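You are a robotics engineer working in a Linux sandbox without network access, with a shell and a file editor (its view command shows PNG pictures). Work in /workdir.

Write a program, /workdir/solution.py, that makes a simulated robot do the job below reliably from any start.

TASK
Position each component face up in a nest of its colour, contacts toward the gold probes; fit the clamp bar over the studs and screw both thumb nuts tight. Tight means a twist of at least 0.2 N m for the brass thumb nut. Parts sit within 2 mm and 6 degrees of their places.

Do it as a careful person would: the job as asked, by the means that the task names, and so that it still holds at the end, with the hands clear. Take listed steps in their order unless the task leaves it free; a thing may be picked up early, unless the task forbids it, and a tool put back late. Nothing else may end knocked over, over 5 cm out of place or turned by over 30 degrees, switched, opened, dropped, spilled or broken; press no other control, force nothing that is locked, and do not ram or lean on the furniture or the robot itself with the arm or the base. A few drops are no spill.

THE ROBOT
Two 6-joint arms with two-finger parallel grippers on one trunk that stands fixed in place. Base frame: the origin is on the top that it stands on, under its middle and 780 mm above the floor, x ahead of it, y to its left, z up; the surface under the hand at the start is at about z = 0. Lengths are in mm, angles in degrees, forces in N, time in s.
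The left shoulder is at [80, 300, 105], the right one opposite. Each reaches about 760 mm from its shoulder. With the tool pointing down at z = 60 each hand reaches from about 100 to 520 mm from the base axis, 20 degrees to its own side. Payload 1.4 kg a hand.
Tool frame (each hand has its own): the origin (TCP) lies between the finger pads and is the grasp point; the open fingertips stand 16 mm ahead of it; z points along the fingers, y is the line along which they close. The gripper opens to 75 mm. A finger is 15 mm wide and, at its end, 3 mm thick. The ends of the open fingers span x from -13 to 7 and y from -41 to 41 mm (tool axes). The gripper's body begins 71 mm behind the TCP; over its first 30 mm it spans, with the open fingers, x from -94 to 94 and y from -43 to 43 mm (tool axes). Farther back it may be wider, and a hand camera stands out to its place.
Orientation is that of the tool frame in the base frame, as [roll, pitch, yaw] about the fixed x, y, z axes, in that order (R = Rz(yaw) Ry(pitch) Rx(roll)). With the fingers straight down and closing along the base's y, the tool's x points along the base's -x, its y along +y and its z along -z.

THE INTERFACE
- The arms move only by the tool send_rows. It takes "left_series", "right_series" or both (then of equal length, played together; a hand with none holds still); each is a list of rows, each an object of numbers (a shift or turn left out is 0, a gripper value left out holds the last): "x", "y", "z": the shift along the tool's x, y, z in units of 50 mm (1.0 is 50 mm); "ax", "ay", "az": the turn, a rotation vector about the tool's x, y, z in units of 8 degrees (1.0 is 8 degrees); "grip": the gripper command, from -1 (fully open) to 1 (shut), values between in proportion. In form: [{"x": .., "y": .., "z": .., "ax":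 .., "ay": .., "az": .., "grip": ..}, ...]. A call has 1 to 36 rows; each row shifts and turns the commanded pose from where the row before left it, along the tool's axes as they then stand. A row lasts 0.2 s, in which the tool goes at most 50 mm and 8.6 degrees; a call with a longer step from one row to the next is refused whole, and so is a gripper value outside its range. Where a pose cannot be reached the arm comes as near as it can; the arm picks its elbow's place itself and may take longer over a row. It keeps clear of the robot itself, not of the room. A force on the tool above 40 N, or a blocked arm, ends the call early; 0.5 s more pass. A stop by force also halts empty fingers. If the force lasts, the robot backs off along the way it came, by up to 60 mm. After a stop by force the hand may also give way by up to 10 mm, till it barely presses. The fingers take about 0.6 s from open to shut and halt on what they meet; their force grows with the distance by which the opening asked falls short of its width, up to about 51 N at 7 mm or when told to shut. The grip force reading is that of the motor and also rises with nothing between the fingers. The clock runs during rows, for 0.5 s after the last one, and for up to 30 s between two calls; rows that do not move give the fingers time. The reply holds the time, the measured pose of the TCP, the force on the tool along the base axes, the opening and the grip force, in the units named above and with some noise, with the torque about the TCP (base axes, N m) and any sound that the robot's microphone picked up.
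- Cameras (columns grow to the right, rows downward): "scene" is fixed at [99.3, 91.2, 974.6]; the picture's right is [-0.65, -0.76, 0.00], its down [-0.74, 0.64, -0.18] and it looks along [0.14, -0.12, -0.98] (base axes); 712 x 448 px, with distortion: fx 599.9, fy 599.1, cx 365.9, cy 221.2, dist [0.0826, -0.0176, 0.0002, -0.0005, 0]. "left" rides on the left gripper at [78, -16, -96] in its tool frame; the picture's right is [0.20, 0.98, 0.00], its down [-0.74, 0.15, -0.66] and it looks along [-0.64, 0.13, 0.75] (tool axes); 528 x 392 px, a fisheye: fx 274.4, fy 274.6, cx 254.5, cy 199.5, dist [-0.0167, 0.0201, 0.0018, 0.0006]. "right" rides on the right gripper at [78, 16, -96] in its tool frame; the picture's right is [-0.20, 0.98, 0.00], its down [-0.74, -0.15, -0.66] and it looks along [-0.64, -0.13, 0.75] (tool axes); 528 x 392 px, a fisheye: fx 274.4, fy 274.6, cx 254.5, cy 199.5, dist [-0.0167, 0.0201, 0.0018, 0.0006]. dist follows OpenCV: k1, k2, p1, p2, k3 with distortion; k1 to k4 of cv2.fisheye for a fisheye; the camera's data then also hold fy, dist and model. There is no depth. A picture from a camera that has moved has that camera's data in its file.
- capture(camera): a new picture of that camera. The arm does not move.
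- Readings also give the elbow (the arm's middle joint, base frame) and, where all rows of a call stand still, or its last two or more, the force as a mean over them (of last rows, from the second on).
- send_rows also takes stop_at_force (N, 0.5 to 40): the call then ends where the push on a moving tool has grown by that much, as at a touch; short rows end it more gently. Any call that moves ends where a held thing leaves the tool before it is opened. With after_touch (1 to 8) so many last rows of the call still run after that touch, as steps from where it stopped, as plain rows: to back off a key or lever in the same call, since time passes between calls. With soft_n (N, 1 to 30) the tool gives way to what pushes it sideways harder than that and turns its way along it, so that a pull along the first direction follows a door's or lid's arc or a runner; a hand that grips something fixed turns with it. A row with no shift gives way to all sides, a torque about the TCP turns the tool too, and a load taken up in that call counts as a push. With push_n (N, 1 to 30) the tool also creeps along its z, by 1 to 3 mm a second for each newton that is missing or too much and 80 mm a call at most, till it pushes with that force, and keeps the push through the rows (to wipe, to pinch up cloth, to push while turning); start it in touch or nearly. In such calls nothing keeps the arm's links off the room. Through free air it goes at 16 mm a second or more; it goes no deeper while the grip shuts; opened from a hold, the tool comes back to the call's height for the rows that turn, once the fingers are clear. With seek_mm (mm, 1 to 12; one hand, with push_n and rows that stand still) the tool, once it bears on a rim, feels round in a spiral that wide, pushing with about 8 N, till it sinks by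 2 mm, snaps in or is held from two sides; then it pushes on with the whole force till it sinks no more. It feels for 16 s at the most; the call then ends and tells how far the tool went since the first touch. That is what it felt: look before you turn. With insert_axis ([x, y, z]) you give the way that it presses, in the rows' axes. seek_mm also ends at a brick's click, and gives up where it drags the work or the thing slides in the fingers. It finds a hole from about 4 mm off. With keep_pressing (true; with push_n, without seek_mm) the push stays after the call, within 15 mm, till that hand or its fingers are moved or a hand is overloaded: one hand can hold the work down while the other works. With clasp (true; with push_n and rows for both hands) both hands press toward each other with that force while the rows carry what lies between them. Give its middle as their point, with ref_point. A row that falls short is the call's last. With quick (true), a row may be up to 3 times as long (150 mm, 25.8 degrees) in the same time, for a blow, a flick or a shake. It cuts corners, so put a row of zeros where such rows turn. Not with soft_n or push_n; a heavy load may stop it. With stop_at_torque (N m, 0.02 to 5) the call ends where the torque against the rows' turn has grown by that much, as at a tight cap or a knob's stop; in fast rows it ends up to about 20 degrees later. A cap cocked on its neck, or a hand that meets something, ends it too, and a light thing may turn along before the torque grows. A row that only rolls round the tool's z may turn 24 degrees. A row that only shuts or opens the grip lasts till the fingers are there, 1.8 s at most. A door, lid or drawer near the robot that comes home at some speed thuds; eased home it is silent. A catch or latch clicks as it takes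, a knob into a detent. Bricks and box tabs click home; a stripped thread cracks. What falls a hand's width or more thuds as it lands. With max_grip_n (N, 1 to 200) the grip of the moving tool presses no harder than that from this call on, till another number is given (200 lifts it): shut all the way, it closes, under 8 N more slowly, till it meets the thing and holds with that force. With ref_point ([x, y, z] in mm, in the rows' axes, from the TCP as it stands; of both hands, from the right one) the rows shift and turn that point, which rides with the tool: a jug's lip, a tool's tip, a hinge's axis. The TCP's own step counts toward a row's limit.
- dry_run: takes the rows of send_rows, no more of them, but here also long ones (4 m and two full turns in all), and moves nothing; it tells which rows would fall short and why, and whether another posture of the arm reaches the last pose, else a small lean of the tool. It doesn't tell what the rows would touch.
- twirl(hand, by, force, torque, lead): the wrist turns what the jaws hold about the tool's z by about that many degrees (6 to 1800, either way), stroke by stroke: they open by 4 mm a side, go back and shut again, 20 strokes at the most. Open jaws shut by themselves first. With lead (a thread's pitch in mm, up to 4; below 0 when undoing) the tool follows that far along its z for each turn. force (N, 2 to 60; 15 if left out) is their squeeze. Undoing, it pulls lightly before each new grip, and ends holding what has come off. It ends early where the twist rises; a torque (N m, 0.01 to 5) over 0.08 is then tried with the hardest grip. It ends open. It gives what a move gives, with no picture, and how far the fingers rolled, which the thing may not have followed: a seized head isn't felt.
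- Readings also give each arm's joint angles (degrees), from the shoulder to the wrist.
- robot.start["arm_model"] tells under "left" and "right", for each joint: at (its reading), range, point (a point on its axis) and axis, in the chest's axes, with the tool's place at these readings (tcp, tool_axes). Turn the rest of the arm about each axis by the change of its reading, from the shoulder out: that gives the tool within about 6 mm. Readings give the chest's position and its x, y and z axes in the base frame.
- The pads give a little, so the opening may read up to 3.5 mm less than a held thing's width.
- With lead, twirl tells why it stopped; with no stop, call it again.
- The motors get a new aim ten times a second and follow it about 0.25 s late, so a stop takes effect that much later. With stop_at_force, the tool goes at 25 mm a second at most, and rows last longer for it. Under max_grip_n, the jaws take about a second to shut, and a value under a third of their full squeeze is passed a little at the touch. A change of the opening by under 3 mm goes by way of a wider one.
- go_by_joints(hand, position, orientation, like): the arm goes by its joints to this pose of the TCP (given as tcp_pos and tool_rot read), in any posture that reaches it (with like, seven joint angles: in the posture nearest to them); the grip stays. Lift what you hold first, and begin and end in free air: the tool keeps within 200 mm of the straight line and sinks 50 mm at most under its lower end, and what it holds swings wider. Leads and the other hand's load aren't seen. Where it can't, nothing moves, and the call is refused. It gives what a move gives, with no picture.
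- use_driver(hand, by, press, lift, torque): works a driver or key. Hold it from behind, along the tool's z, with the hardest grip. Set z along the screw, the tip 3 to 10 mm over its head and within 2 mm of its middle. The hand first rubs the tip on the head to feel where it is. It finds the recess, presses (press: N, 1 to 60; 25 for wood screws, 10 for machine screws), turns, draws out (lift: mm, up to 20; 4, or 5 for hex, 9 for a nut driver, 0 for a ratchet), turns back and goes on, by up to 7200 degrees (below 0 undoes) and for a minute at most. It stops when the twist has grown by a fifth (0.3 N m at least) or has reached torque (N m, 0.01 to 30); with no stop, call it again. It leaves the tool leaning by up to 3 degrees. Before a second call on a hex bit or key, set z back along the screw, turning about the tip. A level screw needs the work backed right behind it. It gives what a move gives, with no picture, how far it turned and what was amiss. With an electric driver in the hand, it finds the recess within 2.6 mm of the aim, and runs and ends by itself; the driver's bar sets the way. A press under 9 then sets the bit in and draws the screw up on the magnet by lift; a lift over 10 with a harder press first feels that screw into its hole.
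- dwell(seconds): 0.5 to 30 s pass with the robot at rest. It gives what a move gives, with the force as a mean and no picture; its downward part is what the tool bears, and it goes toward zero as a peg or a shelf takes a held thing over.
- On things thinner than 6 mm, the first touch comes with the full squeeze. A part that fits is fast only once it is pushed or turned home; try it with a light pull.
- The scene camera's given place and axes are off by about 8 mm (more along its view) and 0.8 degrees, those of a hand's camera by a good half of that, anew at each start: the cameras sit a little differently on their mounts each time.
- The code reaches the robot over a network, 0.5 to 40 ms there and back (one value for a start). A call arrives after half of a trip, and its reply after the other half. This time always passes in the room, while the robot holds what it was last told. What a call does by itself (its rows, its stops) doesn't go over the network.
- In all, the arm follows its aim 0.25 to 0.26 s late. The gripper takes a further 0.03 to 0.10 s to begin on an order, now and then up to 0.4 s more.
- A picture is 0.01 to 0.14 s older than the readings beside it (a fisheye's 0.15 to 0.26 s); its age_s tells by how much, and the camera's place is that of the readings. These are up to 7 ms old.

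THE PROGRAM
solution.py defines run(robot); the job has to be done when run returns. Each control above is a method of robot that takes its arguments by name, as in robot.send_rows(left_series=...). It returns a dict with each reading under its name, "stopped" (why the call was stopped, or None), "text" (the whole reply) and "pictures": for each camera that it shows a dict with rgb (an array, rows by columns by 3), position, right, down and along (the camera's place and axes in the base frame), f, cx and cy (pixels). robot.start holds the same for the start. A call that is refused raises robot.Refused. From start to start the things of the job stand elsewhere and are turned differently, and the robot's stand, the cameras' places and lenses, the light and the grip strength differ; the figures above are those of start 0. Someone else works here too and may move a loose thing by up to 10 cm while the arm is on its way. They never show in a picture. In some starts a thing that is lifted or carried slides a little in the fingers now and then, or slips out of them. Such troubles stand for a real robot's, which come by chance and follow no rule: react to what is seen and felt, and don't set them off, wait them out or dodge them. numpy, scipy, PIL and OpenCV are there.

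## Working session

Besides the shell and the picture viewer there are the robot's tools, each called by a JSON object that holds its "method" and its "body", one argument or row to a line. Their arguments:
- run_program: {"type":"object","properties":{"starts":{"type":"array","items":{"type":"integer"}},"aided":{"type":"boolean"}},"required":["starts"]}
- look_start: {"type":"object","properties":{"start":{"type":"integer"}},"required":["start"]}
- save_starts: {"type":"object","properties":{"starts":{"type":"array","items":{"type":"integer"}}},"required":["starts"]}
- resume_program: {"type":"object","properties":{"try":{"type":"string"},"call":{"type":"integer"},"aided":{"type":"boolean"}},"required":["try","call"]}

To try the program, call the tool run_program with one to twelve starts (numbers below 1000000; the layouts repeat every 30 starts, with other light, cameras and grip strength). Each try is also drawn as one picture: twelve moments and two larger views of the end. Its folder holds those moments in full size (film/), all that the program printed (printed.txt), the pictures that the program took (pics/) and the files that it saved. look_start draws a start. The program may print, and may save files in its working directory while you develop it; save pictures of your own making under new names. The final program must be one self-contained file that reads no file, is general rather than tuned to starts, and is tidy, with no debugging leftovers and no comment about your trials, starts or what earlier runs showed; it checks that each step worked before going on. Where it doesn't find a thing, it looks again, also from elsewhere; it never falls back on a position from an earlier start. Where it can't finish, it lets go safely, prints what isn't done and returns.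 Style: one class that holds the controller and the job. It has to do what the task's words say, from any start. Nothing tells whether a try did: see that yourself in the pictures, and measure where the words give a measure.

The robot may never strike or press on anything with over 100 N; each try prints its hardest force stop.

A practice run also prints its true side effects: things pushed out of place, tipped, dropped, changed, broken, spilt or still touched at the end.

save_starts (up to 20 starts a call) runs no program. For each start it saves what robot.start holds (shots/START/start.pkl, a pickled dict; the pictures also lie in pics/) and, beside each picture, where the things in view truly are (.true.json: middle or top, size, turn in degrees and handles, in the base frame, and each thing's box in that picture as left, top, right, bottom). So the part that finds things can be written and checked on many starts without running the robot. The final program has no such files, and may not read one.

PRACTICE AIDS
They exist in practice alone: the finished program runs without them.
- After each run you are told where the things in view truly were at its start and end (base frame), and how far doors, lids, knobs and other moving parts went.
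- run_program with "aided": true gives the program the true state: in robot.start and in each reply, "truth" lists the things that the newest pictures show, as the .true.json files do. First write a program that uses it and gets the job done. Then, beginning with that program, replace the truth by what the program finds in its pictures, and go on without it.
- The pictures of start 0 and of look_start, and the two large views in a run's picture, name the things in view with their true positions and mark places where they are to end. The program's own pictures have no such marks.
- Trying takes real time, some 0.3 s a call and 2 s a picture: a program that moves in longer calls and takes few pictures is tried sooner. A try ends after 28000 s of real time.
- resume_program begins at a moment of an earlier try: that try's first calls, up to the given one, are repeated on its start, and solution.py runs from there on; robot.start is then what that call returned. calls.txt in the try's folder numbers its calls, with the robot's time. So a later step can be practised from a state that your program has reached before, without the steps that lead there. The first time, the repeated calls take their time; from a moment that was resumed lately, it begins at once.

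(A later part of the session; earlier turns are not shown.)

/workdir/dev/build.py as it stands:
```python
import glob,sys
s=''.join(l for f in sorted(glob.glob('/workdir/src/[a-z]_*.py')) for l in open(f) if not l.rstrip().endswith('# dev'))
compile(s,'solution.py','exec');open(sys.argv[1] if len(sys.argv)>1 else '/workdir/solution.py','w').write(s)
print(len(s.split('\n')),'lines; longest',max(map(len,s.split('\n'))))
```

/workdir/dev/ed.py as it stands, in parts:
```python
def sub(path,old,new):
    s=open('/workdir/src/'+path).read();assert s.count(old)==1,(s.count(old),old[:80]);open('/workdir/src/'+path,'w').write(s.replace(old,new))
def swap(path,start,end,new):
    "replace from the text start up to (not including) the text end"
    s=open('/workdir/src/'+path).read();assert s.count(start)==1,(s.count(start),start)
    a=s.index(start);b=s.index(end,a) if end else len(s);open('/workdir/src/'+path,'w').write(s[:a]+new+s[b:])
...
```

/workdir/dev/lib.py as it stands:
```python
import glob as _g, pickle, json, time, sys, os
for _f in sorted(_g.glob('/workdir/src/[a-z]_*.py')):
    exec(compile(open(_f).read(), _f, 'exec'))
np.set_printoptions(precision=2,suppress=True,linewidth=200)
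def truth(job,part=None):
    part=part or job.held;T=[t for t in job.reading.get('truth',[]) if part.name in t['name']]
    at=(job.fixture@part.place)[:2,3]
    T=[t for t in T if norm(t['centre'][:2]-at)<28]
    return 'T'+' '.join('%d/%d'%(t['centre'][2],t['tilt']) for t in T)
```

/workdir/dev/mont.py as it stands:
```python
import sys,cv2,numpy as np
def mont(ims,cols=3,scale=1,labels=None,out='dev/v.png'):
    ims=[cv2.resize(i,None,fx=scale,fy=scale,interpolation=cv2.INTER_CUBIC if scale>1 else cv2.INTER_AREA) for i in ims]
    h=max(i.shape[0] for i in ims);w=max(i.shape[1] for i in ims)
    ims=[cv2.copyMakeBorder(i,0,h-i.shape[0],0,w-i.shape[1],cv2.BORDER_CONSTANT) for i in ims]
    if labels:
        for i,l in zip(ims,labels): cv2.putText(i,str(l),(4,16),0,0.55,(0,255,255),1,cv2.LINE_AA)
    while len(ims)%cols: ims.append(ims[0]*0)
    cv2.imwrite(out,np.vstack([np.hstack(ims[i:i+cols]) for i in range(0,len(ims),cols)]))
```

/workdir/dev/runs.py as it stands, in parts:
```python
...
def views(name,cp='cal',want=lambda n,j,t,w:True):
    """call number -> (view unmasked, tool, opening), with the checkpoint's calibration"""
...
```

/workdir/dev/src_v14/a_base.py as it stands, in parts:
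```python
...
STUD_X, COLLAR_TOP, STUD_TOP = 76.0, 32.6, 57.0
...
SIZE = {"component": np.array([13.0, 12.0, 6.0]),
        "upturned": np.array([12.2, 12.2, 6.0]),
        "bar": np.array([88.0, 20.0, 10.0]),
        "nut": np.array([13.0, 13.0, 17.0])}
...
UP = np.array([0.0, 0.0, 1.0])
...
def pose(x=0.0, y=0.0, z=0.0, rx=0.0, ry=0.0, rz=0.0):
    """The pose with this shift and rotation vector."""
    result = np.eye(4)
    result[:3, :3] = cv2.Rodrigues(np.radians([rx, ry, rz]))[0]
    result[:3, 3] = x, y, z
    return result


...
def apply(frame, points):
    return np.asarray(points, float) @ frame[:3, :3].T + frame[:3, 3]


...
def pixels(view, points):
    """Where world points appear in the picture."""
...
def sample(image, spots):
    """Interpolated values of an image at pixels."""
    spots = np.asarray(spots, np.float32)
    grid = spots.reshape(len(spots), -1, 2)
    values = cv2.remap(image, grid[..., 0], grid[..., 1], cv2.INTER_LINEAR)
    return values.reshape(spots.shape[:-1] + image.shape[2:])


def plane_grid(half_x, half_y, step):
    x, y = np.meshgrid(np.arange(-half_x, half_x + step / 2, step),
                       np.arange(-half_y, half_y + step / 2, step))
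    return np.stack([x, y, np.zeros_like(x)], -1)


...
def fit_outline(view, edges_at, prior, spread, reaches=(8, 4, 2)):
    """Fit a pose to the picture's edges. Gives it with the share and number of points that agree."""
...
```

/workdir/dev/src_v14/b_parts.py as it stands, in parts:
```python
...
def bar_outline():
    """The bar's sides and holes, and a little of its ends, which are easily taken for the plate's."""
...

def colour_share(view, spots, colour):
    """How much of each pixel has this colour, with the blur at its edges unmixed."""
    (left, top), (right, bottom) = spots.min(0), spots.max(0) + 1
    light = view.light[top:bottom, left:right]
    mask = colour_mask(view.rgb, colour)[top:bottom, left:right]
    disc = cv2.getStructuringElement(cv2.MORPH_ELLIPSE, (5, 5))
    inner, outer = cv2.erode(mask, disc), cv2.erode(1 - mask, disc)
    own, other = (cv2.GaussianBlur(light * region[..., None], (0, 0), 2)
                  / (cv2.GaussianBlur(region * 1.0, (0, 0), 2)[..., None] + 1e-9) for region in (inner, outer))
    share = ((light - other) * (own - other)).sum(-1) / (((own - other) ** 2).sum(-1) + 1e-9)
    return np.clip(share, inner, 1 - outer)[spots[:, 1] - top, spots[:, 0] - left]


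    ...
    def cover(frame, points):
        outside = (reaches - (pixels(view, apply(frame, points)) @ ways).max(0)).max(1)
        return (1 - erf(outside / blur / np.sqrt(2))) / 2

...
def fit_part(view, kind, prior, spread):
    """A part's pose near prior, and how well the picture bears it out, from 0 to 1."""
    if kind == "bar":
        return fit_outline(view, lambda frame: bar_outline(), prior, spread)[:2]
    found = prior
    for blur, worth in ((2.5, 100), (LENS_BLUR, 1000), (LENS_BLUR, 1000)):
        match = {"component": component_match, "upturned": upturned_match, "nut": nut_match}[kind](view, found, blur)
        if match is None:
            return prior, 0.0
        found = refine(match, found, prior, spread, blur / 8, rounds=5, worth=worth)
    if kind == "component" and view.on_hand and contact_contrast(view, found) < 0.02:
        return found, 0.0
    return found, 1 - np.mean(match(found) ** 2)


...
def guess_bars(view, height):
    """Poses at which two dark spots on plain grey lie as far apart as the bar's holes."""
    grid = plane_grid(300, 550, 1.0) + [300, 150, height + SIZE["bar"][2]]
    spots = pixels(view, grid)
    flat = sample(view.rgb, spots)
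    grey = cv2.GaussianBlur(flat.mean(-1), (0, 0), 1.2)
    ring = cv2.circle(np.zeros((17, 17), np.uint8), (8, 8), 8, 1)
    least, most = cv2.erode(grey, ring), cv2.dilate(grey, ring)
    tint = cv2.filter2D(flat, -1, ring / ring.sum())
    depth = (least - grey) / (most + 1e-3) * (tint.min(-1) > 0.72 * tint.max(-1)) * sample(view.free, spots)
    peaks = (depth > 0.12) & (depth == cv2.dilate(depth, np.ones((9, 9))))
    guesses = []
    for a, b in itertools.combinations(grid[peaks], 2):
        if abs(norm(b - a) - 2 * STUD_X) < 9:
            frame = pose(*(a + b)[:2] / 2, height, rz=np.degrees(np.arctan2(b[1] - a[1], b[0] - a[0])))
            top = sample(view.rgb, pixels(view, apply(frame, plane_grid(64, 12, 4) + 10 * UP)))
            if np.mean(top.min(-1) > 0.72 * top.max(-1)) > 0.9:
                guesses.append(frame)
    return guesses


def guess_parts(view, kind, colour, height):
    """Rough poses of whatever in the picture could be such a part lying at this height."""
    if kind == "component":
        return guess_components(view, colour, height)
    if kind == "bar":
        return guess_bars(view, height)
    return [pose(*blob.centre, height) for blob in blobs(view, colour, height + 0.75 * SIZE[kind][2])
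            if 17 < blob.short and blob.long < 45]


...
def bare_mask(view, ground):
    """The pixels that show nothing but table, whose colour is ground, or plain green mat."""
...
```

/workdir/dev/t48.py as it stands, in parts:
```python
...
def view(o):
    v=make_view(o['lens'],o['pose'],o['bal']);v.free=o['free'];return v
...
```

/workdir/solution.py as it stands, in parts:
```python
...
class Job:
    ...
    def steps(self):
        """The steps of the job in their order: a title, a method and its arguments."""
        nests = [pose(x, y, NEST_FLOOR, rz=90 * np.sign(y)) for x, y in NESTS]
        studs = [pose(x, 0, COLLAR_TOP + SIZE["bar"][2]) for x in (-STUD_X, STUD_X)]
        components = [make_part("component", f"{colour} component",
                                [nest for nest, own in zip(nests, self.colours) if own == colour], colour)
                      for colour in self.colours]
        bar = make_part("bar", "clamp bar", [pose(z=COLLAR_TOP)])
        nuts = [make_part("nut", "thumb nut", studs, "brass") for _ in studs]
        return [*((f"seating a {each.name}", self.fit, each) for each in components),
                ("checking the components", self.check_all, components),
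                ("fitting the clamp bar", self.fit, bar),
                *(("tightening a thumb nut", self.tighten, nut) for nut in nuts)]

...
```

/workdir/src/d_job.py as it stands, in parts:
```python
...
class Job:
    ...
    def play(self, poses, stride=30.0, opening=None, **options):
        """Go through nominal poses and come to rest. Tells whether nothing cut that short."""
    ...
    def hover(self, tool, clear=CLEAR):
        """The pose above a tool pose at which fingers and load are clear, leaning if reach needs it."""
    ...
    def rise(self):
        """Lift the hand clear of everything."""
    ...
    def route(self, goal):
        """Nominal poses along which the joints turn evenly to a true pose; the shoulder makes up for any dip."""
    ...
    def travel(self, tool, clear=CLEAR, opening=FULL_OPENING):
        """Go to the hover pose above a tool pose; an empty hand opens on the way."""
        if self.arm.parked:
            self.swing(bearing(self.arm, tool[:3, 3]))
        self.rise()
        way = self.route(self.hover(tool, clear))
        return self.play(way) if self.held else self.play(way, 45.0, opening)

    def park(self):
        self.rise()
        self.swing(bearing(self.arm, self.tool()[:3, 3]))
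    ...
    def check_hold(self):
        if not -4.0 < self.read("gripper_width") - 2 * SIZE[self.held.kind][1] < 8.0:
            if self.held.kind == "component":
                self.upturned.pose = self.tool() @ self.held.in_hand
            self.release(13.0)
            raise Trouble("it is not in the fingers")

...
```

```bash
cd /workdir/dev && cat > e1.py <<'EOF'
from ed import *
sub(B,'''def colour_share(view, spots, colour):''','''def grey_share(view, frame):
    """How much of a bar's top at this pose shows grey, unlike the nests and probes that it is to cover."""
    spots = pixels(view, apply(frame, plane_grid(60, 14, 4) + SIZE["bar"][2] * UP))
    top, shown = sample(view.rgb, spots), sample(view.free, spots) > 0
    return np.sum(shown & (top.min(-1) > 0.72 * top.max(-1))) / max(shown.sum(), 1)


def colour_share(view, spots, colour):''')
sub(B,'''        return fit_outline(view, lambda frame: bar_outline(), prior, spread)[:2]
''','''        found, share, _ = fit_outline(view, lambda frame: bar_outline(), prior, spread)
        return found, share * (grey_share(view, found) > 0.75)
''')
swap(B,'''    guesses = []
    for a, b in itertools.combinations(grid[peaks], 2):''','''def guess_parts(''','''    guesses = [pose(*(a + b)[:2] / 2, height, rz=np.degrees(np.arctan2(b[1] - a[1], b[0] - a[0])))
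               for a, b in itertools.combinations(grid[peaks], 2) if abs(norm(b - a) - 2 * STUD_X) < 9]
    return [guess for guess in guesses if grey_share(view, guess) > 0.9]


''')
sub(D,'''        self.rise()
        way = self.route(self.hover(tool, clear))
        return self.play(way) if self.held else self.play(way, 45.0, opening)
''','''        self.rise()
        if self.held:
            self.check_hold()
        way = self.route(self.hover(tool, clear))
        return self.play(way) if self.held else self.play(way, 45.0, opening)
''')
EOF
cat ed.py; python3 e1.py; sed -n '/^def guess_bars/,/^def unevenness/p' ../src/b_parts.py; cat harness.py; W=200 ./lg 052_start76 425 480 "cand"
```

```text
def sub(path,old,new):
    s=open('/workdir/src/'+path).read();assert s.count(old)==1,(s.count(old),old[:80]);open('/workdir/src/'+path,'w').write(s.replace(old,new))
def swap(path,start,end,new):
    "replace from the text start up to (not including) the text end"
    s=open('/workdir/src/'+path).read();assert s.count(start)==1,(s.count(start),start)
    a=s.index(start);b=s.index(end,a) if end else len(s);open('/workdir/src/'+path,'w').write(s[:a]+new+s[b:])
A,B,C,D='a_base.py','b_parts.py','c_arm.py','d_job.py'
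def guess_bars(view, height):
    """Poses at which two dark spots on plain grey lie as far apart as the bar's holes."""
    grid = plane_grid(300, 550, 1.0) + [300, 150, height + SIZE["bar"][2]]
    spots = pixels(view, grid)
    flat = sample(view.rgb, spots)
    grey = cv2.GaussianBlur(flat.mean(-1), (0, 0), 1.2)
    ring = cv2.circle(np.zeros((17, 17), np.uint8), (8, 8), 8, 1)
    least, most = cv2.erode(grey, ring), cv2.dilate(grey, ring)
    tint = cv2.filter2D(flat, -1, ring / ring.sum())
    depth = (least - grey) / (most + 1e-3) * (tint.min(-1) > 0.72 * tint.max(-1)) * sample(view.free, spots)
    peaks = (depth > 0.12) & (depth == cv2.dilate(depth, np.ones((9, 9))))
    guesses = [pose(*(a + b)[:2] / 2, height, rz=np.degrees(np.arctan2(b[1] - a[1], b[0] - a[0])))
               for a, b in itertools.combinations(grid[peaks], 2) if abs(norm(b - a) - 2 * STUD_X) < 9]
    return [guess for guess in guesses if grey_share(view, guess) > 0.9]


def guess_parts(view, kind, colour, height):
    """Rough poses of whatever in the picture could be such a part lying at this height."""
    if kind == "component":
        return guess_components(view, colour, height)
    if kind == "bar":
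        return guess_bars(view, height)
    return [pose(*blob.centre, height) for blob in blobs(view, colour, height + 0.75 * SIZE[kind][2])
            if 17 < blob.short and blob.long < 45]


def unevenness(view, frame):
import lib, pickle, traceback, time, copy
from lib import *
class Recorder:
    def __init__(s,robot):
        s.robot=robot;s.start=robot.start;s.Refused=robot.Refused;s.calls=[];s.truth={};s.npic=0;s.n=0
    def __getattr__(s,name):
        def f(**kw):
            try: r=getattr(s.robot,name)(**kw)
            except s.robot.Refused as e:
                s.n+=1;s.calls.append((name,kw,('refused',str(e))));lib.log('REFUSED',name,e);raise
            s.n+=1
            q=dict(r);q['pictures']={k:{a:b for a,b in p.items() if a!='rgb'} for k,p in r.get('pictures',{}).items()}
            s.calls.append((name,kw,q))
            if 'time' in r: s.time=r['time']
            if r.get('truth'): s.truth=r['truth']
            return r
        return f
def harness(robot,main):
    out=open('out.txt','w');rec=Recorder(robot);rec.time=0;t0=time.time()
    def log(*a,**k): print('[%d %.0f]'%(rec.n,rec.time),*a,file=out,flush=True,**k)
    lib.log=log;lib.mark=checkpoint
    try: main(rec)
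    except Exception: traceback.print_exc(file=out);traceback.print_exc()
    log('real',round(time.time()-t0),'cpu',round(time.process_time()))
    pickle.dump(dict(start=robot.start,calls=rec.calls),open('log.pkl','wb'))
def checkpoint(job,name):
    d={k:v for k,v in vars(job).items() if k!='robot' and (k!='scene' or name=='cal')};pickle.dump(d,open(f'cp_{name}.pkl','wb'));lib.log('CHECKPOINT',name)
def restore(robot,path):
    job=Job.__new__(Job);vars(job).update(pickle.load(open(path,'rb')));job.robot=robot;return job
[428 485]    fixture [-0.75 -0.29  0.68 -0.05 -0.16  0.06] 0.9 155
[428 485]   check red component [ 0.08  2.13  1.38  1.58  0.6  -0.86] 0.96 T29/0
[428 485]    fixture [-0.75 -0.29  0.68 -0.05 -0.16  0.06] 0.9 155
[428 485]   check blue component [-0.04  2.09  1.92  3.31  0.88 -0.7 ] 0.96 T29/0
[428 485]    fixture [-0.75 -0.29  0.68 -0.05 -0.16  0.06] 0.9 155
[428 485]   check blue component [ 0.27 -0.07 -0.91 -0.61 -2.53 -1.29] 0.96 T29/0
[428 485]    fixture [-0.75 -0.29  0.68 -0.05 -0.16  0.06] 0.9 155
[428 485]   check yellow component [-0.23 -0.26  0.16 -1.28 -4.06 -1.31] 0.97 T29/0
[428 485]    fixture [-0.75 -0.29  0.68 -0.05 -0.16  0.06] 0.9 155
[428 485]   check yellow component [ 0.28  0.72  1.92  2.53  0.06 -0.57] 0.96 T29/0
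[428 485]    fixture [-0.75 -0.29  0.68 -0.05 -0.16  0.06] 0.9 155
[428 485]   check red component [ 0.07  0.25 -0.14 -0.15 -3.16 -0.91] 0.97 T29/0
[428 485] CHECKPOINT s428
[428 485] FIT clamp bar
[428 485]   scene guesses [([582.0, -266.0], 0.45), ([571.0, -255.0], 0.48), ([396.0, 239.0], 1.0)]
[431 489]   lookout [396.32 238.58   1.81] left
[432 489]   plan []
[432 489]   plan [('l', 0, 0, 0, 0, 0, 25, 0.59, (24, 0.98), 20, -44), ('l', 180, 0, 0, 0, 0, 31, 0.66, (29, 0.8), 20, -54), ('l', 0, -15, 0, 0, 0, 16, 0.54, (47, 1.0), None, -66), ('l', 0, -23, 0, 0,
[432 489]   plan [('l', 0, -12, 0, 0, 13, 17, 0.3, (41, 1.0), None, -36), ('l', 0, 0, 0, 0, 0, 25, 0.59, (24, 0.98), 20, -44), ('l', 0, 0, 0, 0, 0, 25, 0.59, (24, 0.98), 20, -44), ('l', 0, 0, 0, 0, 13
[433 489]   chosen ('l', 0, -12, 0, 0, 13, 17, 0.3, (41, 1.0), None, -36)
[437 500]   pick 1 [395.46 236.7    1.48   0.46  -0.38  89.63] 1.0
[440 502]   pick 1 [395.38 236.35   1.43   0.39  -0.46  89.59] 0.94
[443 504]   pick 1 [395.27 237.58   1.96   0.4   -0.48  89.83] 0.89
[444 506]    settle [-0.52 -0.28 -0.45 -0.21 -0.21  0.14]
[445 507]   width 39.5 50.7
[446 509]    SYNC [-1.72 -2.7  -7.41  1.42  0.21 -0.41]
[447 509] TROUBLE fitting the clamp bar there is no room to put it down
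[448 523]    SYNC [-0.28 -2.36 -4.86  0.69  0.2  -0.1 ]
[450 537]    SYNC [-0.25 -1.63 -4.68  0.39  0.1  -0.1 ]
[454 544] scene [233.52  32.96   0.     0.     0.   154.98]
[454 544] bins [(array([287., 348.]), array([440., 454.])), (array([284., 479.]), array([443., 582.]))]
[454 544] TROUBLE fitting the clamp bar there is no room to put it down
[455 544]   spot [ 370.  -75.    0.   -0.   -0. -105.]
[459 560]   blocked 0.0
[460 562]   lower [-1.52  2.98  3.23] [0.0, -0.5, -1.4]
[461 564]   lower [-0.14  1.18  0.87] [2.2, -2.5, -0.5]
[467 573] scene [233.59  32.65   0.     0.     0.   155.2 ]
[467 573] bins [(array([286., 346.]), array([441., 455.])), (array([284., 480.]), array([441., 580.]))]
[467 573] FIT clamp bar
[477 588]    SYNC [-2.91 -0.78  0.03  0.3   0.27  0.32]
```

```bash
cd /workdir/dev && cat > t_bare2.py <<'EOF'
from lib import *
import runs
from mont import mont
ims=[];lab=[]
for name,n in (('052_start81',598),('052_start76',431)):
    j,V=runs.views(name,want=lambda k,*a:k==n)
    for v in (j.scene,V[n].view):
        b=bare_mask(v,j.ground);im=(np.clip(v.rgb,0,1)*255).astype(np.uint8)[...,::-1].copy()
        o=im.copy();o[b==0]=(o[b==0]*0.5+np.array([127,0,127])).astype(np.uint8)
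        for x in (im,o):
            c=np.zeros((448,712,3),np.uint8);c[:x.shape[0],:x.shape[1]]=x;ims.append(c);lab.append(n)
        smooth = cv2.GaussianBlur(v.rgb, (0, 0), 1.2) + 0.02
        h,s,_=cv2.split(cv2.cvtColor(smooth, cv2.COLOR_RGB2HSV))
        m=(abs(h-148)<40)&(s>0.12)
        print(name,np.percentile(h[m],[10,30,50,70,90]),np.percentile(s[m],[10,30,50,70,90]))
mont(ims,4,0.68,lab,'/workdir/dev/v.png')
EOF
python3 t_bare2.py
```

```text
052_start81 [129.75 133.59 145.65 146.84 147.75] [0.22 0.24 0.25 0.34 0.59]
052_start81 [128.82 133.19 149.53 150.62 151.46] [0.23 0.25 0.26 0.34 0.56]
052_start76 [129.69 134.13 146.61 148.03 149.43] [0.22 0.24 0.25 0.33 0.53]
052_start76 [124.74 132.48 146.01 147.37 148.26] [0.22 0.24 0.25 0.28 0.57]
```

View /workdir/dev/v.png

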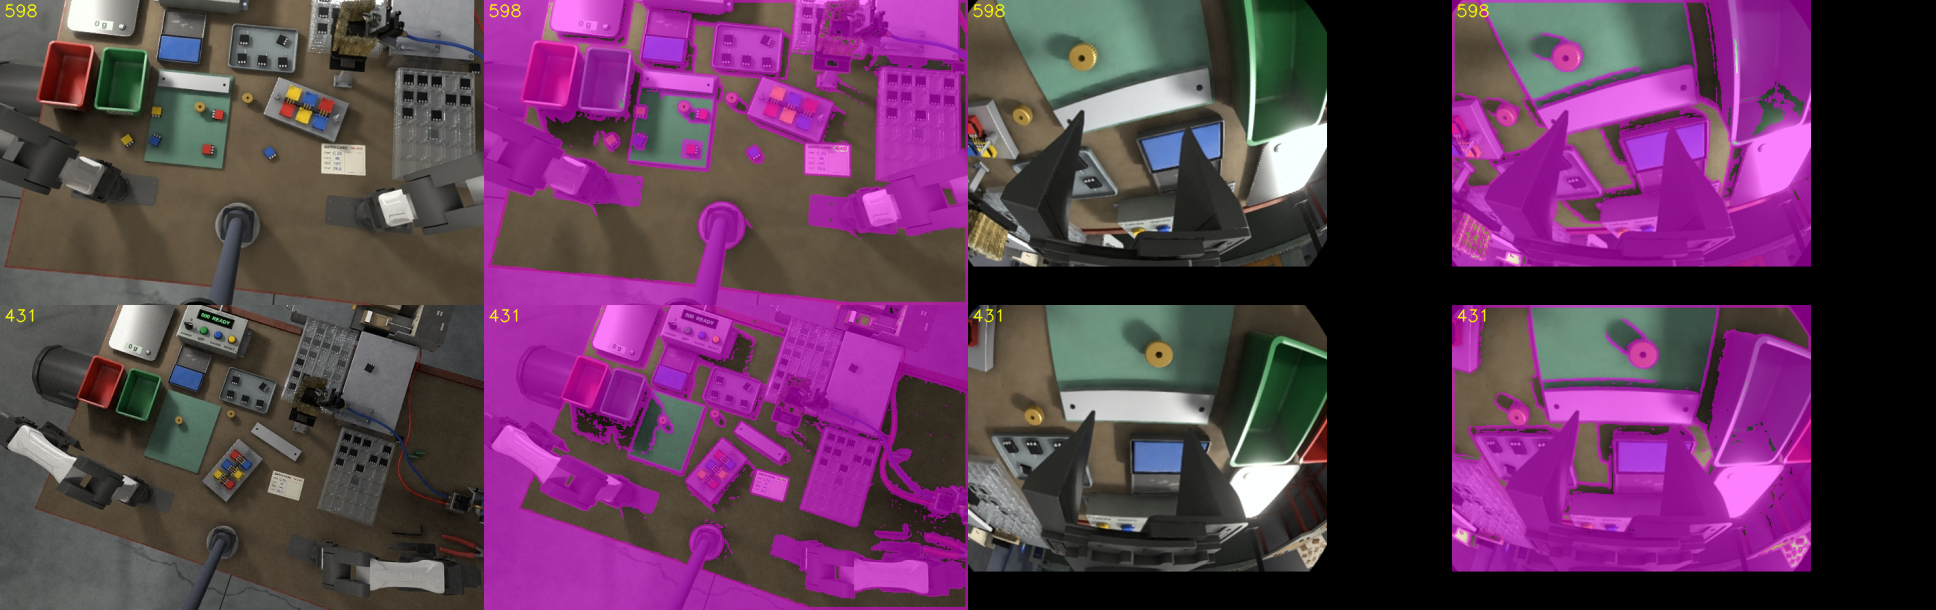

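```bash
cd /workdir/dev && cat > e2.py <<'EOF'
from ed import *
sub(D,'''                ("fitting the clamp bar", self.fit, bar),
''','''                ("looking over the bench", self.look_at_scene),
                ("fitting the clamp bar", self.fit, bar),
''')
EOF
python3 e2.py; cd /workdir; python3 dev/build.py dev/built_v15.py; cp -r src dev/src_v15; cp dev/full.py solution.py; cat dev/full.py; cat dev/t_bar1.py | head -30
```

```text
1833 lines; longest 118
import sys
sys.path.insert(0,'/workdir/dev')
from harness import *
def run(robot): harness(robot,lib.run)
import sys,lib,glob
from lib import *
lib.log=lambda *a,**k:None
def plate_edges(fx):
    c=corners(PLATE)
    return [apply(fx,c[c[:,a]*s>0]) for a in (0,1) for s in (-1,1)]
def band(view,fx,w):
    free=view.free.copy()
    for z in (PLATE[2],):
        pts=rectangle(z*UP,PLATE,np.linspace(-1,1,12))[:,0].reshape(4,12,3)
        cv2.polylines(free,np.round(pixels(view,apply(fx,pts))).astype(np.int32),False,0,w)
    return Record(**{**vars(view),'free':free})
def go(D,w):
    j=Job.__new__(Job);j.fixture=D['fixture'];j.colours=D['colours'];j.fitted=D['fitted'];j.arm=D['arm']
    j.held=Record(kind='bar',in_hand=D['in_hand'].copy(),name='clamp bar');out=[]
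    for n,lens,tool,width,T in D['shots'][:3]:
        v=masked(make_view(lens,tool@j.arm.mount,j.arm.balance),[apply(tool,s) for s in finger_solids(width)],2)
        j.look=lambda:v;j.check_hold=lambda:None;j.tool=lambda:tool;j.read=lambda n:width
        if w: j.without_lookalikes=lambda view,part:band(view,j.fixture,w)
        try: j.watch()
        except Trouble as e: return None
        q=fit_part(j.without_lookalikes(v,j.held),'bar',tool@j.held.in_hand,[.01]*6)[1]
        out.append(np.r_[apply(j.held.in_hand,[[-76,0,0],[76,0,0]]).ravel(),q])
    return np.array(out)
if __name__=='__main__':
  S={}
  for f in sorted(glob.glob('/tmp/bar_*.pkl')):
    D=pickle.load(open(f,'rb'));row=[]
    for w in map(int,sys.argv[1:]):
        o=go(D,w)
```

{"method": "run_program", "body": {
  "starts": [81,76,80,82,90,91,92,93,95,96,97,98],
  "aided": true
}}

```text
start 81: the program ran to its end; ended at 1571 s after 1350 calls; force stops 0; side effects: none; picture: runs/053_start81/film.png
truly, at the start (base frame, mm): test fixture middle [298.0, -135.0, 28.0], turned 74.0 degrees; red component middle [173.0, 93.0, 7.0], turned -1.0 degrees; blue component middle [183.0, 223.0, 7.0], turned 70.0 degrees; yellow component middle [254.0, 230.0, 7.0], turned -90.0 degrees; blue component middle [181.0, -57.0, 3.0], turned -51.0 degrees; yellow component middle [176.0, 290.0, 3.0], turned -46.0 degrees; red component middle [263.0, 79.0, 7.0], turned 177.0 degrees; clamp bar middle [340.0, 148.0, 9.0], turned -90.0 degrees; brass thumb nut middle [275.0, 124.0, 13.0], turned -76.0 degrees; brass thumb nut middle [311.0, 11.0, 9.0], turned 81.0 degrees; second near bristle tuft middle [414.0, -238.0, 115.0], turned to -0.0 degrees (shut 0.0, open 50.0); second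 near bristle tips middle [414.0, -238.0, 147.0], slid to -0.0 (shut 0.0, open 28.0); finished component middle [308.0, -375.0, 27.0], turned -89.0 degrees; parts scale tare button middle [464.0, 345.0, 19.0], slid to -0.0 (shut 0.0, open 2.0); good bin middle [310.0, 310.0, 30.0], turned -88.0 degrees; finished component middle [351.0, -375.0, 27.0], turned -90.0 degrees
truly, at the end (base frame, mm): test fixture middle [298.0, -135.0, 28.0], turned 74.0 degrees; red component middle [288.0, -88.0, 29.0], turned 73.0 degrees; blue component middle [265.0, -169.0, 29.0], turned 74.0 degrees; yellow component middle [276.0, -129.0, 29.0], turned 73.0 degrees; blue component middle [320.0, -141.0, 29.0], turned -106.0 degrees; yellow component middle [331.0, -101.0, 29.0], turned -106.0 degrees; red component middle [308.0, -182.0, 29.0], turned -106.0 degrees; clamp bar middle [297.0, -135.0, 38.0], turned -106.0 degrees; brass thumb nut middle [319.0, -62.0, 51.0], turned -123.0 degrees; brass thumb nut middle [277.0, -208.0, 51.0], turned -102.0 degrees; finished component middle [265.0, -441.0, 10.0], turned -89.0 degrees; upper front blister tray middle [287.0, -441.0, 26.0], turned -90.0 degrees; blister tray middle [287.0, -441.0, 9.0], turned -90.0 degrees; hex key middle [175.0, -640.0, 3.0], turned -75.0 degrees; finished component middle [308.0, -441.0, 27.0], turned -88.0 degrees; reject bin middle [310.0, 440.0, 30.0], turned -90.0 degrees
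truly, parts that move: second near bristle tuft turns from 0 (shut) to 50 (open) degrees: -0 at the start, -0 to 2.5 on the way, -0 at the end; second near bristle tips slides from 0 (shut) to 28 (open) mm: -0 at the start, -0 to -0 on the way, -0 at the end; parts scale tare button slides from 0 (shut) to 2 (open) mm: -0 at the start, -0 to -0 on the way, -0 at the end; first near bristle tuft turns from 0 (shut) to 50 (open) degrees: 0 at the start, -12.7 to 0.1 on the way, -0 at the end; first near bristle tips slides from 0 (shut) to 28 (open) mm: -0 at the start, -0 to -0 on the way, -0 at the end; first left bristle tuft turns from 0 (shut) to 50 (open) degrees: 0 at the start, 0 to 16.8 on the way, 0.1 at the end; first left bristle tips slides from 0 (shut) to 28 (open) mm: -0 at the start, -0 to 27.2 on the way, -0 at the end
seating a red component: it does not go into its place
seating a yellow component: the hand did not get to it
seating a red component: something is in the way of the hand
Done.

start 76: the program ran to its end; ended at 1095 s after 821 calls; force stops 0; side effects: none; picture: runs/053_start76/film.png
truly, at the start (base frame, mm): test fixture middle [226.0, 46.0, 28.0], turned 158.0 degrees; red component middle [385.0, 57.0, 3.0], turned -28.0 degrees; blue component middle [462.0, 206.0, 3.0], turned -17.0 degrees; yellow component middle [332.0, 326.0, 7.0], turned 78.0 degrees; blue component middle [226.0, 205.0, 7.0], turned -49.0 degrees; yellow component middle [224.0, 331.0, 7.0], turned -164.0 degrees; red component middle [260.0, 273.0, 7.0], turned 66.0 degrees; clamp bar middle [390.0, 248.0, 9.0], turned -90.0 degrees; brass thumb nut middle [403.0, 112.0, 9.0], turned 164.0 degrees; brass thumb nut middle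 [327.0, 268.0, 13.0], turned -74.0 degrees; finished component middle [401.0, -308.0, 27.0], turned -89.0 degrees; finished component middle [401.0, -275.0, 27.0], turned -90.0 degrees; finished component middle [358.0, -275.0, 27.0], turned -89.0 degrees; finished component middle [444.0, -307.0, 27.0], turned -89.0 degrees; finished component middle [444.0, -274.0, 27.0], turned -90.0 degrees; finished component middle [358.0, -341.0, 27.0], turned -88.0 degrees
truly, at the end (base frame, mm): test fixture middle [226.0, 46.0, 28.0], turned 158.0 degrees; red component middle [178.0, 40.0, 29.0], turned 158.0 degrees; blue component middle [235.0, 67.0, 29.0], turned -21.0 degrees; yellow component middle [218.0, 25.0, 29.0], turned 158.0 degrees; blue component middle [257.0, 10.0, 29.0], turned 158.0 degrees; yellow component middle [196.0, 82.0, 29.0], turned -22.0 degrees; red component middle [273.0, 51.0, 29.0], turned -22.0 degrees; clamp bar middle [226.0, 45.0, 38.0], turned 158.0 degrees; brass thumb nut middle [156.0, 74.0, 51.0], turned 103.0 degrees; brass thumb nut middle [297.0, 18.0, 51.0], turned -125.0 degrees; hex key middle [225.0, -540.0, 3.0], turned -75.0 degrees; finished component middle [315.0, -341.0, 10.0], turned -89.0 degrees; upper front blister tray middle [337.0, -341.0, 26.0], turned -90.0 degrees; reject bin middle [360.0, 540.0, 30.0], turned -90.0 degrees; blister tray middle [337.0, -341.0, 9.0], turned -90.0 degrees; good bin middle [360.0, 410.0, 30.0], turned -88.0 degrees
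truly, parts that move: reset button slides from 0 (shut) to 4 (open) mm: -0 at the start, -0 to -0 on the way, -0 at the end; first near bristle tuft turns from 0 (shut) to 50 (open) degrees: 0 at the start, 0 to 0 on the way, 0 at the end; first near bristle tips slides from 0 (shut) to 28 (open) mm: -0 at the start, -0 to -0 on the way, -0 at the end; first left bristle tuft turns from 0 (shut) to 50 (open) degrees: 0 at the start, 0 to 0 on the way, 0 at the end; parts scale tare button slides from 0 (shut) to 2 (open) mm: -0 at the start, -0 to -0 on the way, -0 at the end; second near bristle tuft turns from 0 (shut) to 50 (open) degrees: -0 at the start, -0 to -0 on the way, -0 at the end; second near bristle tips slides from 0 (shut) to 28 (open) mm: -0 at the start, -0 to -0 on the way, -0 at the end; first left bristle tips slides from 0 (shut) to 28 (open) mm: -0 at the start, -0 to -0 on the way, -0 at the end
Done.

start 80: the program ran to its end; ended at 1067 s after 829 calls; force stops 0; side effects: none; picture: runs/053_start80/film.png
truly, at the start (base frame, mm): test fixture middle [244.0, -27.0, 28.0], turned -83.0 degrees; red component middle [390.0, 17.0, 3.0], turned -158.0 degrees; blue component middle [222.0, 102.0, 7.0], turned -113.0 degrees; yellow component middle [228.0, 252.0, 7.0], turned 158.0 degrees; blue component middle [263.0, 198.0, 7.0], turned -26.0 degrees; yellow component middle [325.0, 124.0, 7.0], turned -174.0 degrees; red component middle [472.0, 155.0, 3.0], turned 106.0 degrees; clamp bar middle [390.0, 198.0, 9.0], turned -90.0 degrees; brass thumb nut middle [248.0, 345.0, 9.0], turned -122.0 degrees; brass thumb nut middle [327.0, 164.0, 13.0], turned -90.0 degrees; finished component middle [401.0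, -325.0, 27.0], turned -90.0 degrees; finished component middle [358.0, -325.0, 27.0], turned -89.0 degrees; finished component middle [444.0, -324.0, 27.0], turned -90.0 degrees; finished component middle [401.0, -358.0, 27.0], turned -89.0 degrees; second near bristle tips middle [464.0, -188.0, 147.0], slid to -0.0 (shut 0.0, open 28.0); second near bristle tuft middle [464.0, -188.0, 115.0], turned to -0.0 degrees (shut 0.0, open 50.0)
truly, at the end (base frame, mm): test fixture middle [244.0, -28.0, 28.0], turned -83.0 degrees; red component middle [272.0, -67.0, 29.0], turned -83.0 degrees; blue component middle [261.0, 17.0, 29.0], turned -83.0 degrees; yellow component middle [227.0, -72.0, 29.0], turned 97.0 degrees; blue component middle [222.0, -30.0, 29.0], turned 97.0 degrees; yellow component middle [266.0, -25.0, 29.0], turned -83.0 degrees; red component middle [217.0, 11.0, 29.0], turned 97.0 degrees; clamp bar middle [243.0, -28.0, 38.0], turned 97.0 degrees; brass thumb nut middle [253.0, -103.0, 51.0], turned -31.0 degrees; brass thumb nut middle [234.0, 48.0, 51.0], turned -142.0 degrees; hex key middle [225.0, -590.0, 3.0], turned -75.0 degrees; finished component middle [315.0, -391.0, 10.0], turned -89.0 degrees; upper front blister tray middle [337.0, -391.0, 26.0], turned -90.0 degrees; blister tray middle [337.0, -391.0, 9.0], turned -90.0 degrees; finished component middle [358.0, -391.0, 27.0], turned -88.0 degrees; reject bin middle [360.0, 490.0, 30.0], turned -90.0 degrees
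truly, parts that move: second near bristle tips slides from 0 (shut) to 28 (open) mm: -0 at the start, -0 to -0 on the way, -0 at the end; second near bristle tuft turns from 0 (shut) to 50 (open) degrees: -0 at the start, -0 to -0 on the way, -0 at the end; first near bristle tuft turns from 0 (shut) to 50 (open) degrees: 0 at the start, 0 to 0 on the way, 0 at the end; reset button slides from 0 (shut) to 4 (open) mm: -0 at the start, -0 to -0 on the way, -0 at the end; first near bristle tips slides from 0 (shut) to 28 (open) mm: -0 at the start, -0 to -0 on the way, -0 at the end; first left bristle tuft turns from 0 (shut) to 50 (open) degrees: 0 at the start, 0 to 0 on the way, 0 at the end; first left bristle tips slides from 0 (shut) to 28 (open) mm: -0 at the start, -0 to -0 on the way, -0 at the end
Done.

start 82: the program ran to its end; ended at 935 s after 741 calls; force stops 0; side effects: none; picture: runs/053_start82/film.png
truly, at the start (base frame, mm): test fixture middle [246.0, 140.0, 28.0], turned -109.0 degrees; red component middle [320.0, 271.0, 7.0], turned 179.0 degrees; blue component middle [223.0, 306.0, 7.0], turned -29.0 degrees; yellow component middle [360.0, 217.0, 3.0], turned 10.0 degrees; blue component middle [322.0, 420.0, 7.0], turned -86.0 degrees; yellow component middle [213.0, 408.0, 7.0], turned 8.0 degrees; red component middle [270.0, 348.0, 7.0], turned 122.0 degrees; clamp bar middle [390.0, 348.0, 9.0], turned -90.0 degrees; brass thumb nut middle [210.0, 495.0, 9.0], turned 150.0 degrees; brass thumb nut middle [321.0, 326.0, 13.0], turned -91.0 degrees; air hose middle [439.0, -333.0, 82.0]; finished component middle [401.0, -307.0, 27.0], turned -90.0 degrees; finished component middle [401.0, -274.0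, 27.0], turned -91.0 degrees; finished component middle [444.0, -306.0, 27.0], turned -91.0 degrees; finished component middle [358.0, -241.0, 27.0], turned -88.0 degrees; finished component middle [444.0, -240.0, 27.0], turned -88.0 degrees
truly, at the end (base frame, mm): test fixture middle [246.0, 140.0, 28.0], turned -110.0 degrees; red component middle [253.0, 93.0, 29.0], turned -110.0 degrees; blue component middle [225.0, 148.0, 29.0], turned 70.0 degrees; yellow component middle [267.0, 133.0, 29.0], turned -110.0 degrees; blue component middle [281.0, 172.0, 29.0], turned -110.0 degrees; yellow component middle [211.0, 108.0, 29.0], turned 71.0 degrees; red component middle [239.0, 187.0, 29.0], turned 71.0 degrees; clamp bar middle [246.0, 140.0, 38.0], turned 71.0 degrees; brass thumb nut middle [221.0, 68.0, 51.0], turned -83.0 degrees; brass thumb nut middle [271.0, 212.0, 51.0], turned -158.0 degrees; hex key middle [225.0, -440.0, 3.0], turned -75.0 degrees; pliers middle [217.0, -631.0, 8.0], turned -86.0 degrees; parts mat middle [300.0, 348.0, 2.0], turned -90.0 degrees; pressure knob middle [350.0, -630.0, 112.0], turned to 200.0 degrees (shut 0.0, open 280.0); good bin middle [360.0, 510.0, 30.0], turned -88.0 degrees; reject bin middle [360.0, 640.0, 30.0], turned -90.0 degrees
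truly, parts that move: pressure knob turns from 0 (shut) to 280 (open) degrees: 200 at the start, 200 to 200 on the way, 200 at the end; first near bristle tuft turns from 0 (shut) to 50 (open) degrees: 0 at the start, 0 to 0 on the way, 0 at the end; parts scale tare button slides from 0 (shut) to 2 (open) mm: -0 at the start, -0 to -0 on the way, -0 at the end; first left bristle tuft turns from 0 (shut) to 50 (open) degrees: 0 at the start, 0 to 0 on the way, 0 at the end; first near bristle tips slides from 0 (shut) to 28 (open) mm: -0 at the start, -0 to -0 on the way, -0 at the end; first left bristle tips slides from 0 (shut) to 28 (open) mm: -0 at the start, -0 to -0 on the way, -0 at the end; second near bristle tuft turns from 0 (shut) to 50 (open) degrees: -0 at the start, -0 to -0 on the way, -0 at the end
Done.

start 90: the program ran to its end; ended at 1255 s after 1151 calls; force stops 0; side effects: none; picture: runs/053_start90/film.png
truly, at the start (base frame, mm): test fixture middle [195.0, -64.0, 28.0], turned -155.0 degrees; red component middle [162.0, 88.0, 7.0], turned -66.0 degrees; blue component middle [266.0, 123.0, 7.0], turned 92.0 degrees; yellow component middle [419.0, 104.0, 3.0], turned -121.0 degrees; blue component middle [282.0, 189.0, 7.0], turned 135.0 degrees; yellow component middle [335.0, -41.0, 3.0], turned 7.0 degrees; red component middle [343.0, 32.0, 3.0], turned 76.0 degrees; clamp bar middle [340.0, 148.0, 9.0], turned -90.0 degrees; brass thumb nut middle [209.0, 194.0, 13.0], turned 56.0 degrees; brass thumb nut middle [163.0, 253.0, 9.0], turned 4.0 degrees; second near bristle tuft middle [414.0, -238.0, 115.0], turned to -0.0 degrees (shut 0.0, open 50.0); finished component middle [308.0, -375.0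, 27.0], turned -89.0 degrees; second near bristle tips middle [414.0, -238.0, 147.0], slid to -0.0 (shut 0.0, open 28.0); finished component middle [351.0, -375.0, 27.0], turned -90.0 degrees; parts scale tare button middle [464.0, 345.0, 19.0], slid to -0.0 (shut 0.0, open 2.0); good bin middle [310.0, 310.0, 30.0], turned -88.0 degrees
truly, at the end (base frame, mm): test fixture middle [195.0, -64.0, 28.0], turned -155.0 degrees; red component middle [166.0, -102.0, 29.0], turned -155.0 degrees; blue component middle [186.0, -44.0, 29.0], turned 25.0 degrees; yellow component middle [205.0, -84.0, 29.0], turned -155.0 degrees; blue component middle [242.0, -66.0, 29.0], turned -155.0 degrees; yellow component middle [148.0, -61.0, 29.0], turned 25.0 degrees; red component middle [223.0, -26.0, 29.0], turned 25.0 degrees; clamp bar middle [196.0, -64.0, 38.0], turned -155.0 degrees; brass thumb nut middle [264.0, -32.0, 51.0], turned -36.0 degrees; brass thumb nut middle [126.0, -97.0, 51.0], turned -18.0 degrees; finished component middle [265.0, -441.0, 10.0], turned -89.0 degrees; upper front blister tray middle [287.0, -441.0, 26.0], turned -90.0 degrees; hex key middle [175.0, -640.0, 3.0], turned -75.0 degrees; blister tray middle [287.0, -441.0, 9.0], turned -90.0 degrees; finished component middle [308.0, -441.0, 27.0], turned -88.0 degrees; reject bin middle [310.0, 440.0, 30.0], turned -90.0 degrees
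truly, parts that move: second near bristle tuft turns from 0 (shut) to 50 (open) degrees: -0 at the start, -0 to -0 on the way, -0 at the end; second near bristle tips slides from 0 (shut) to 28 (open) mm: -0 at the start, -0 to -0 on the way, -0 at the end; parts scale tare button slides from 0 (shut) to 2 (open) mm: -0 at the start, -0 to -0 on the way, -0 at the end; first near bristle tuft turns from 0 (shut) to 50 (open) degrees: 0 at the start, 0 to 0 on the way, 0 at the end; first near bristle tips slides from 0 (shut) to 28 (open) mm: -0 at the start, -0 to -0 on the way, -0 at the end; first left bristle tuft turns from 0 (shut) to 50 (open) degrees: 0 at the start, 0 to 0 on the way, 0 at the end; first left bristle tips slides from 0 (shut) to 28 (open) mm: -0 at the start, -0 to -0 on the way, -0 at the end; reset button slides from 0 (shut) to 4 (open) mm: -0 at the start, -0 to -0 on the way, -0 at the end
seating a red component: it is no longer where it was seen
tightening a thumb nut: it is no longer where it was seen
tightening a thumb nut: it is no longer where it was seen
Done.

start 91: the program ran to its end; ended at 1102 s after 872 calls; force stops 0; side effects: none; picture: runs/053_start91/film.png
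truly, at the start (base frame, mm): test fixture middle [227.0, -63.0, 29.0], turned -141.0 degrees; red component middle [464.0, 158.0, 3.0], turned -139.0 degrees; blue component middle [283.0, 219.0, 7.0], turned -96.0 degrees; yellow component middle [334.0, 274.0, 7.0], turned -162.0 degrees; blue component middle [238.0, 176.0, 7.0], turned 136.0 degrees; yellow component middle [233.0, 344.0, 3.0], turned 139.0 degrees; red component middle [316.0, 106.0, 7.0], turned 0.0 degrees; clamp bar middle [390.0, 198.0, 9.0], turned -90.0 degrees; brass thumb nut middle [403.0, 51.0, 9.0], turned -34.0 degrees; brass thumb nut middle [302.0, 148.0, 13.0], turned 74.0 degrees; finished component middle [401.0, -325.0, 27.0], turned -90.0 degrees; finished component middle [358.0, -325.0, 27.0], turned -89.0 degrees; finished component middle [444.0, -324.0, 27.0], turned -90.0 degrees; finished component middle [401.0, -358.0, 27.0], turned -89.0 degrees; finished component middle [444.0, -357.0, 27.0], turned -89.0 degrees; second near bristle tuft middle [464.0, -188.0, 115.0], turned to -0.0 degrees (shut 0.0, open 50.0)
truly, at the end (base frame, mm): test fixture middle [227.0, -63.0, 29.0], turned -141.0 degrees; red component middle [209.0, -107.0, 30.0], turned -141.0 degrees; blue component middle [273.0, -54.0, 29.0], turned -141.0 degrees; yellow component middle [241.0, -81.0, 30.0], turned -141.0 degrees; blue component middle [213.0, -46.0, 29.0], turned 39.0 degrees; yellow component middle [181.0, -72.0, 29.0], turned 39.0 degrees; red component middle [246.0, -19.0, 29.0], turned 39.0 degrees; clamp bar middle [227.0, -63.0, 38.0], turned -141.0 degrees; brass thumb nut middle [286.0, -15.0, 52.0], turned 92.0 degrees; brass thumb nut middle [168.0,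 -111.0, 52.0], turned 178.0 degrees; hex key middle [225.0, -590.0, 3.0], turned -75.0 degrees; finished component middle [315.0, -391.0, 10.0], turned -89.0 degrees; upper front blister tray middle [337.0, -391.0, 26.0], turned -90.0 degrees; reject bin middle [360.0, 490.0, 30.0], turned -90.0 degrees; blister tray middle [337.0, -391.0, 9.0], turned -90.0 degrees; finished component middle [358.0, -391.0, 27.0], turned -88.0 degrees
truly, parts that move: second near bristle tuft turns from 0 (shut) to 50 (open) degrees: -0 at the start, -0 to -0 on the way, -0 at the end; first near bristle tuft turns from 0 (shut) to 50 (open) degrees: 0 at the start, 0 to 0 on the way, 0 at the end; first near bristle tips slides from 0 (shut) to 28 (open) mm: -0 at the start, -0 to -0 on the way, -0 at the end; first left bristle tuft turns from 0 (shut) to 50 (open) degrees: 0 at the start, 0 to 0 on the way, 0 at the end; parts scale tare button slides from 0 (shut) to 2 (open) mm: -0 at the start, -0 to -0 on the way, -0 at the end; second near bristle tips slides from 0 (shut) to 28 (open) mm: -0 at the start, -0 to -0 on the way, -0 at the end; first left bristle tips slides from 0 (shut) to 28 (open) mm: -0 at the start, -0 to -0 on the way, -0 at the end; gauge button slides from 0 (shut) to 4 (open) mm: -0 at the start, -0 to -0 on the way, -0 at the end
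seating a red component: it has shifted in the fingers
seating a red component: it has shifted in the fingers
Done.

start 92: the program ran to its end; ended at 1242 s after 1058 calls; force stops 0; side effects: none; picture: runs/053_start92/film.png
truly, at the start (base frame, mm): test fixture middle [235.0, 120.0, 28.0], turned -27.0 degrees; red component middle [211.0, 270.0, 7.0], turned 137.0 degrees; blue component middle [250.0, 414.0, 7.0], turned -125.0 degrees; yellow component middle [329.0, 255.0, 7.0], turned 97.0 degrees; blue component middle [331.0, 400.0, 7.0], turned -73.0 degrees; yellow component middle [398.0, 214.0, 3.0], turned -139.0 degrees; red component middle [270.0, 348.0, 7.0], turned 122.0 degrees; clamp bar middle [390.0, 348.0, 9.0], turned -90.0 degrees; brass thumb nut middle [227.0, 490.0, 9.0], turned 154.0 degrees; brass thumb nut middle [270.0, 240.0, 11.0], turned 179.0 degrees; air hose middle [439.0, -333.0, 82.0]; finished component middle [401.0, -307.0, 27.0], turned -90.0 degrees; finished component middle [401.0, -274.0, 27.0], turned -91.0 degrees; finished component middle [444.0, -306.0, 27.0], turned -91.0 degrees; finished component middle [358.0, -241.0, 27.0], turned -88.0 degrees; finished component middle [444.0, -240.0, 27.0], turned -88.0 degrees
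truly, at the end (base frame, mm): test fixture middle [235.0, 119.0, 28.0], turned -27.0 degrees; red component middle [282.0, 121.0, 29.0], turned -27.0 degrees; blue component middle [225.0, 100.0, 29.0], turned 153.0 degrees; yellow component middle [245.0, 140.0, 29.0], turned -27.0 degrees; blue component middle [207.0, 159.0, 29.0], turned -27.0 degrees; yellow component middle [262.0, 81.0, 29.0], turned 153.0 degrees; red component middle [187.0, 118.0, 29.0], turned 153.0 degrees; clamp bar middle [235.0, 119.0, 38.0], turned 153.0 degrees; brass thumb nut middle [303.0, 85.0, 51.0], turned -72.0 degrees; brass thumb nut middle [167.0, 154.0, 51.0], turned 157.0 degrees; hex key middle [225.0, -440.0, 3.0], turned -75.0 degrees; pliers middle [217.0, -631.0, 8.0], turned -86.0 degrees; pressure needle middle [308.0, -630.0, 84.0], turned to 135.0 degrees (shut 0.0, open 270.0); parts mat middle [300.0, 348.0, 2.0], turned -90.0 degrees; good bin middle [360.0, 510.0, 30.0], turned -88.0 degrees; pressure knob middle [350.0, -630.0, 112.0], turned to 200.0 degrees (shut 0.0, open 280.0)
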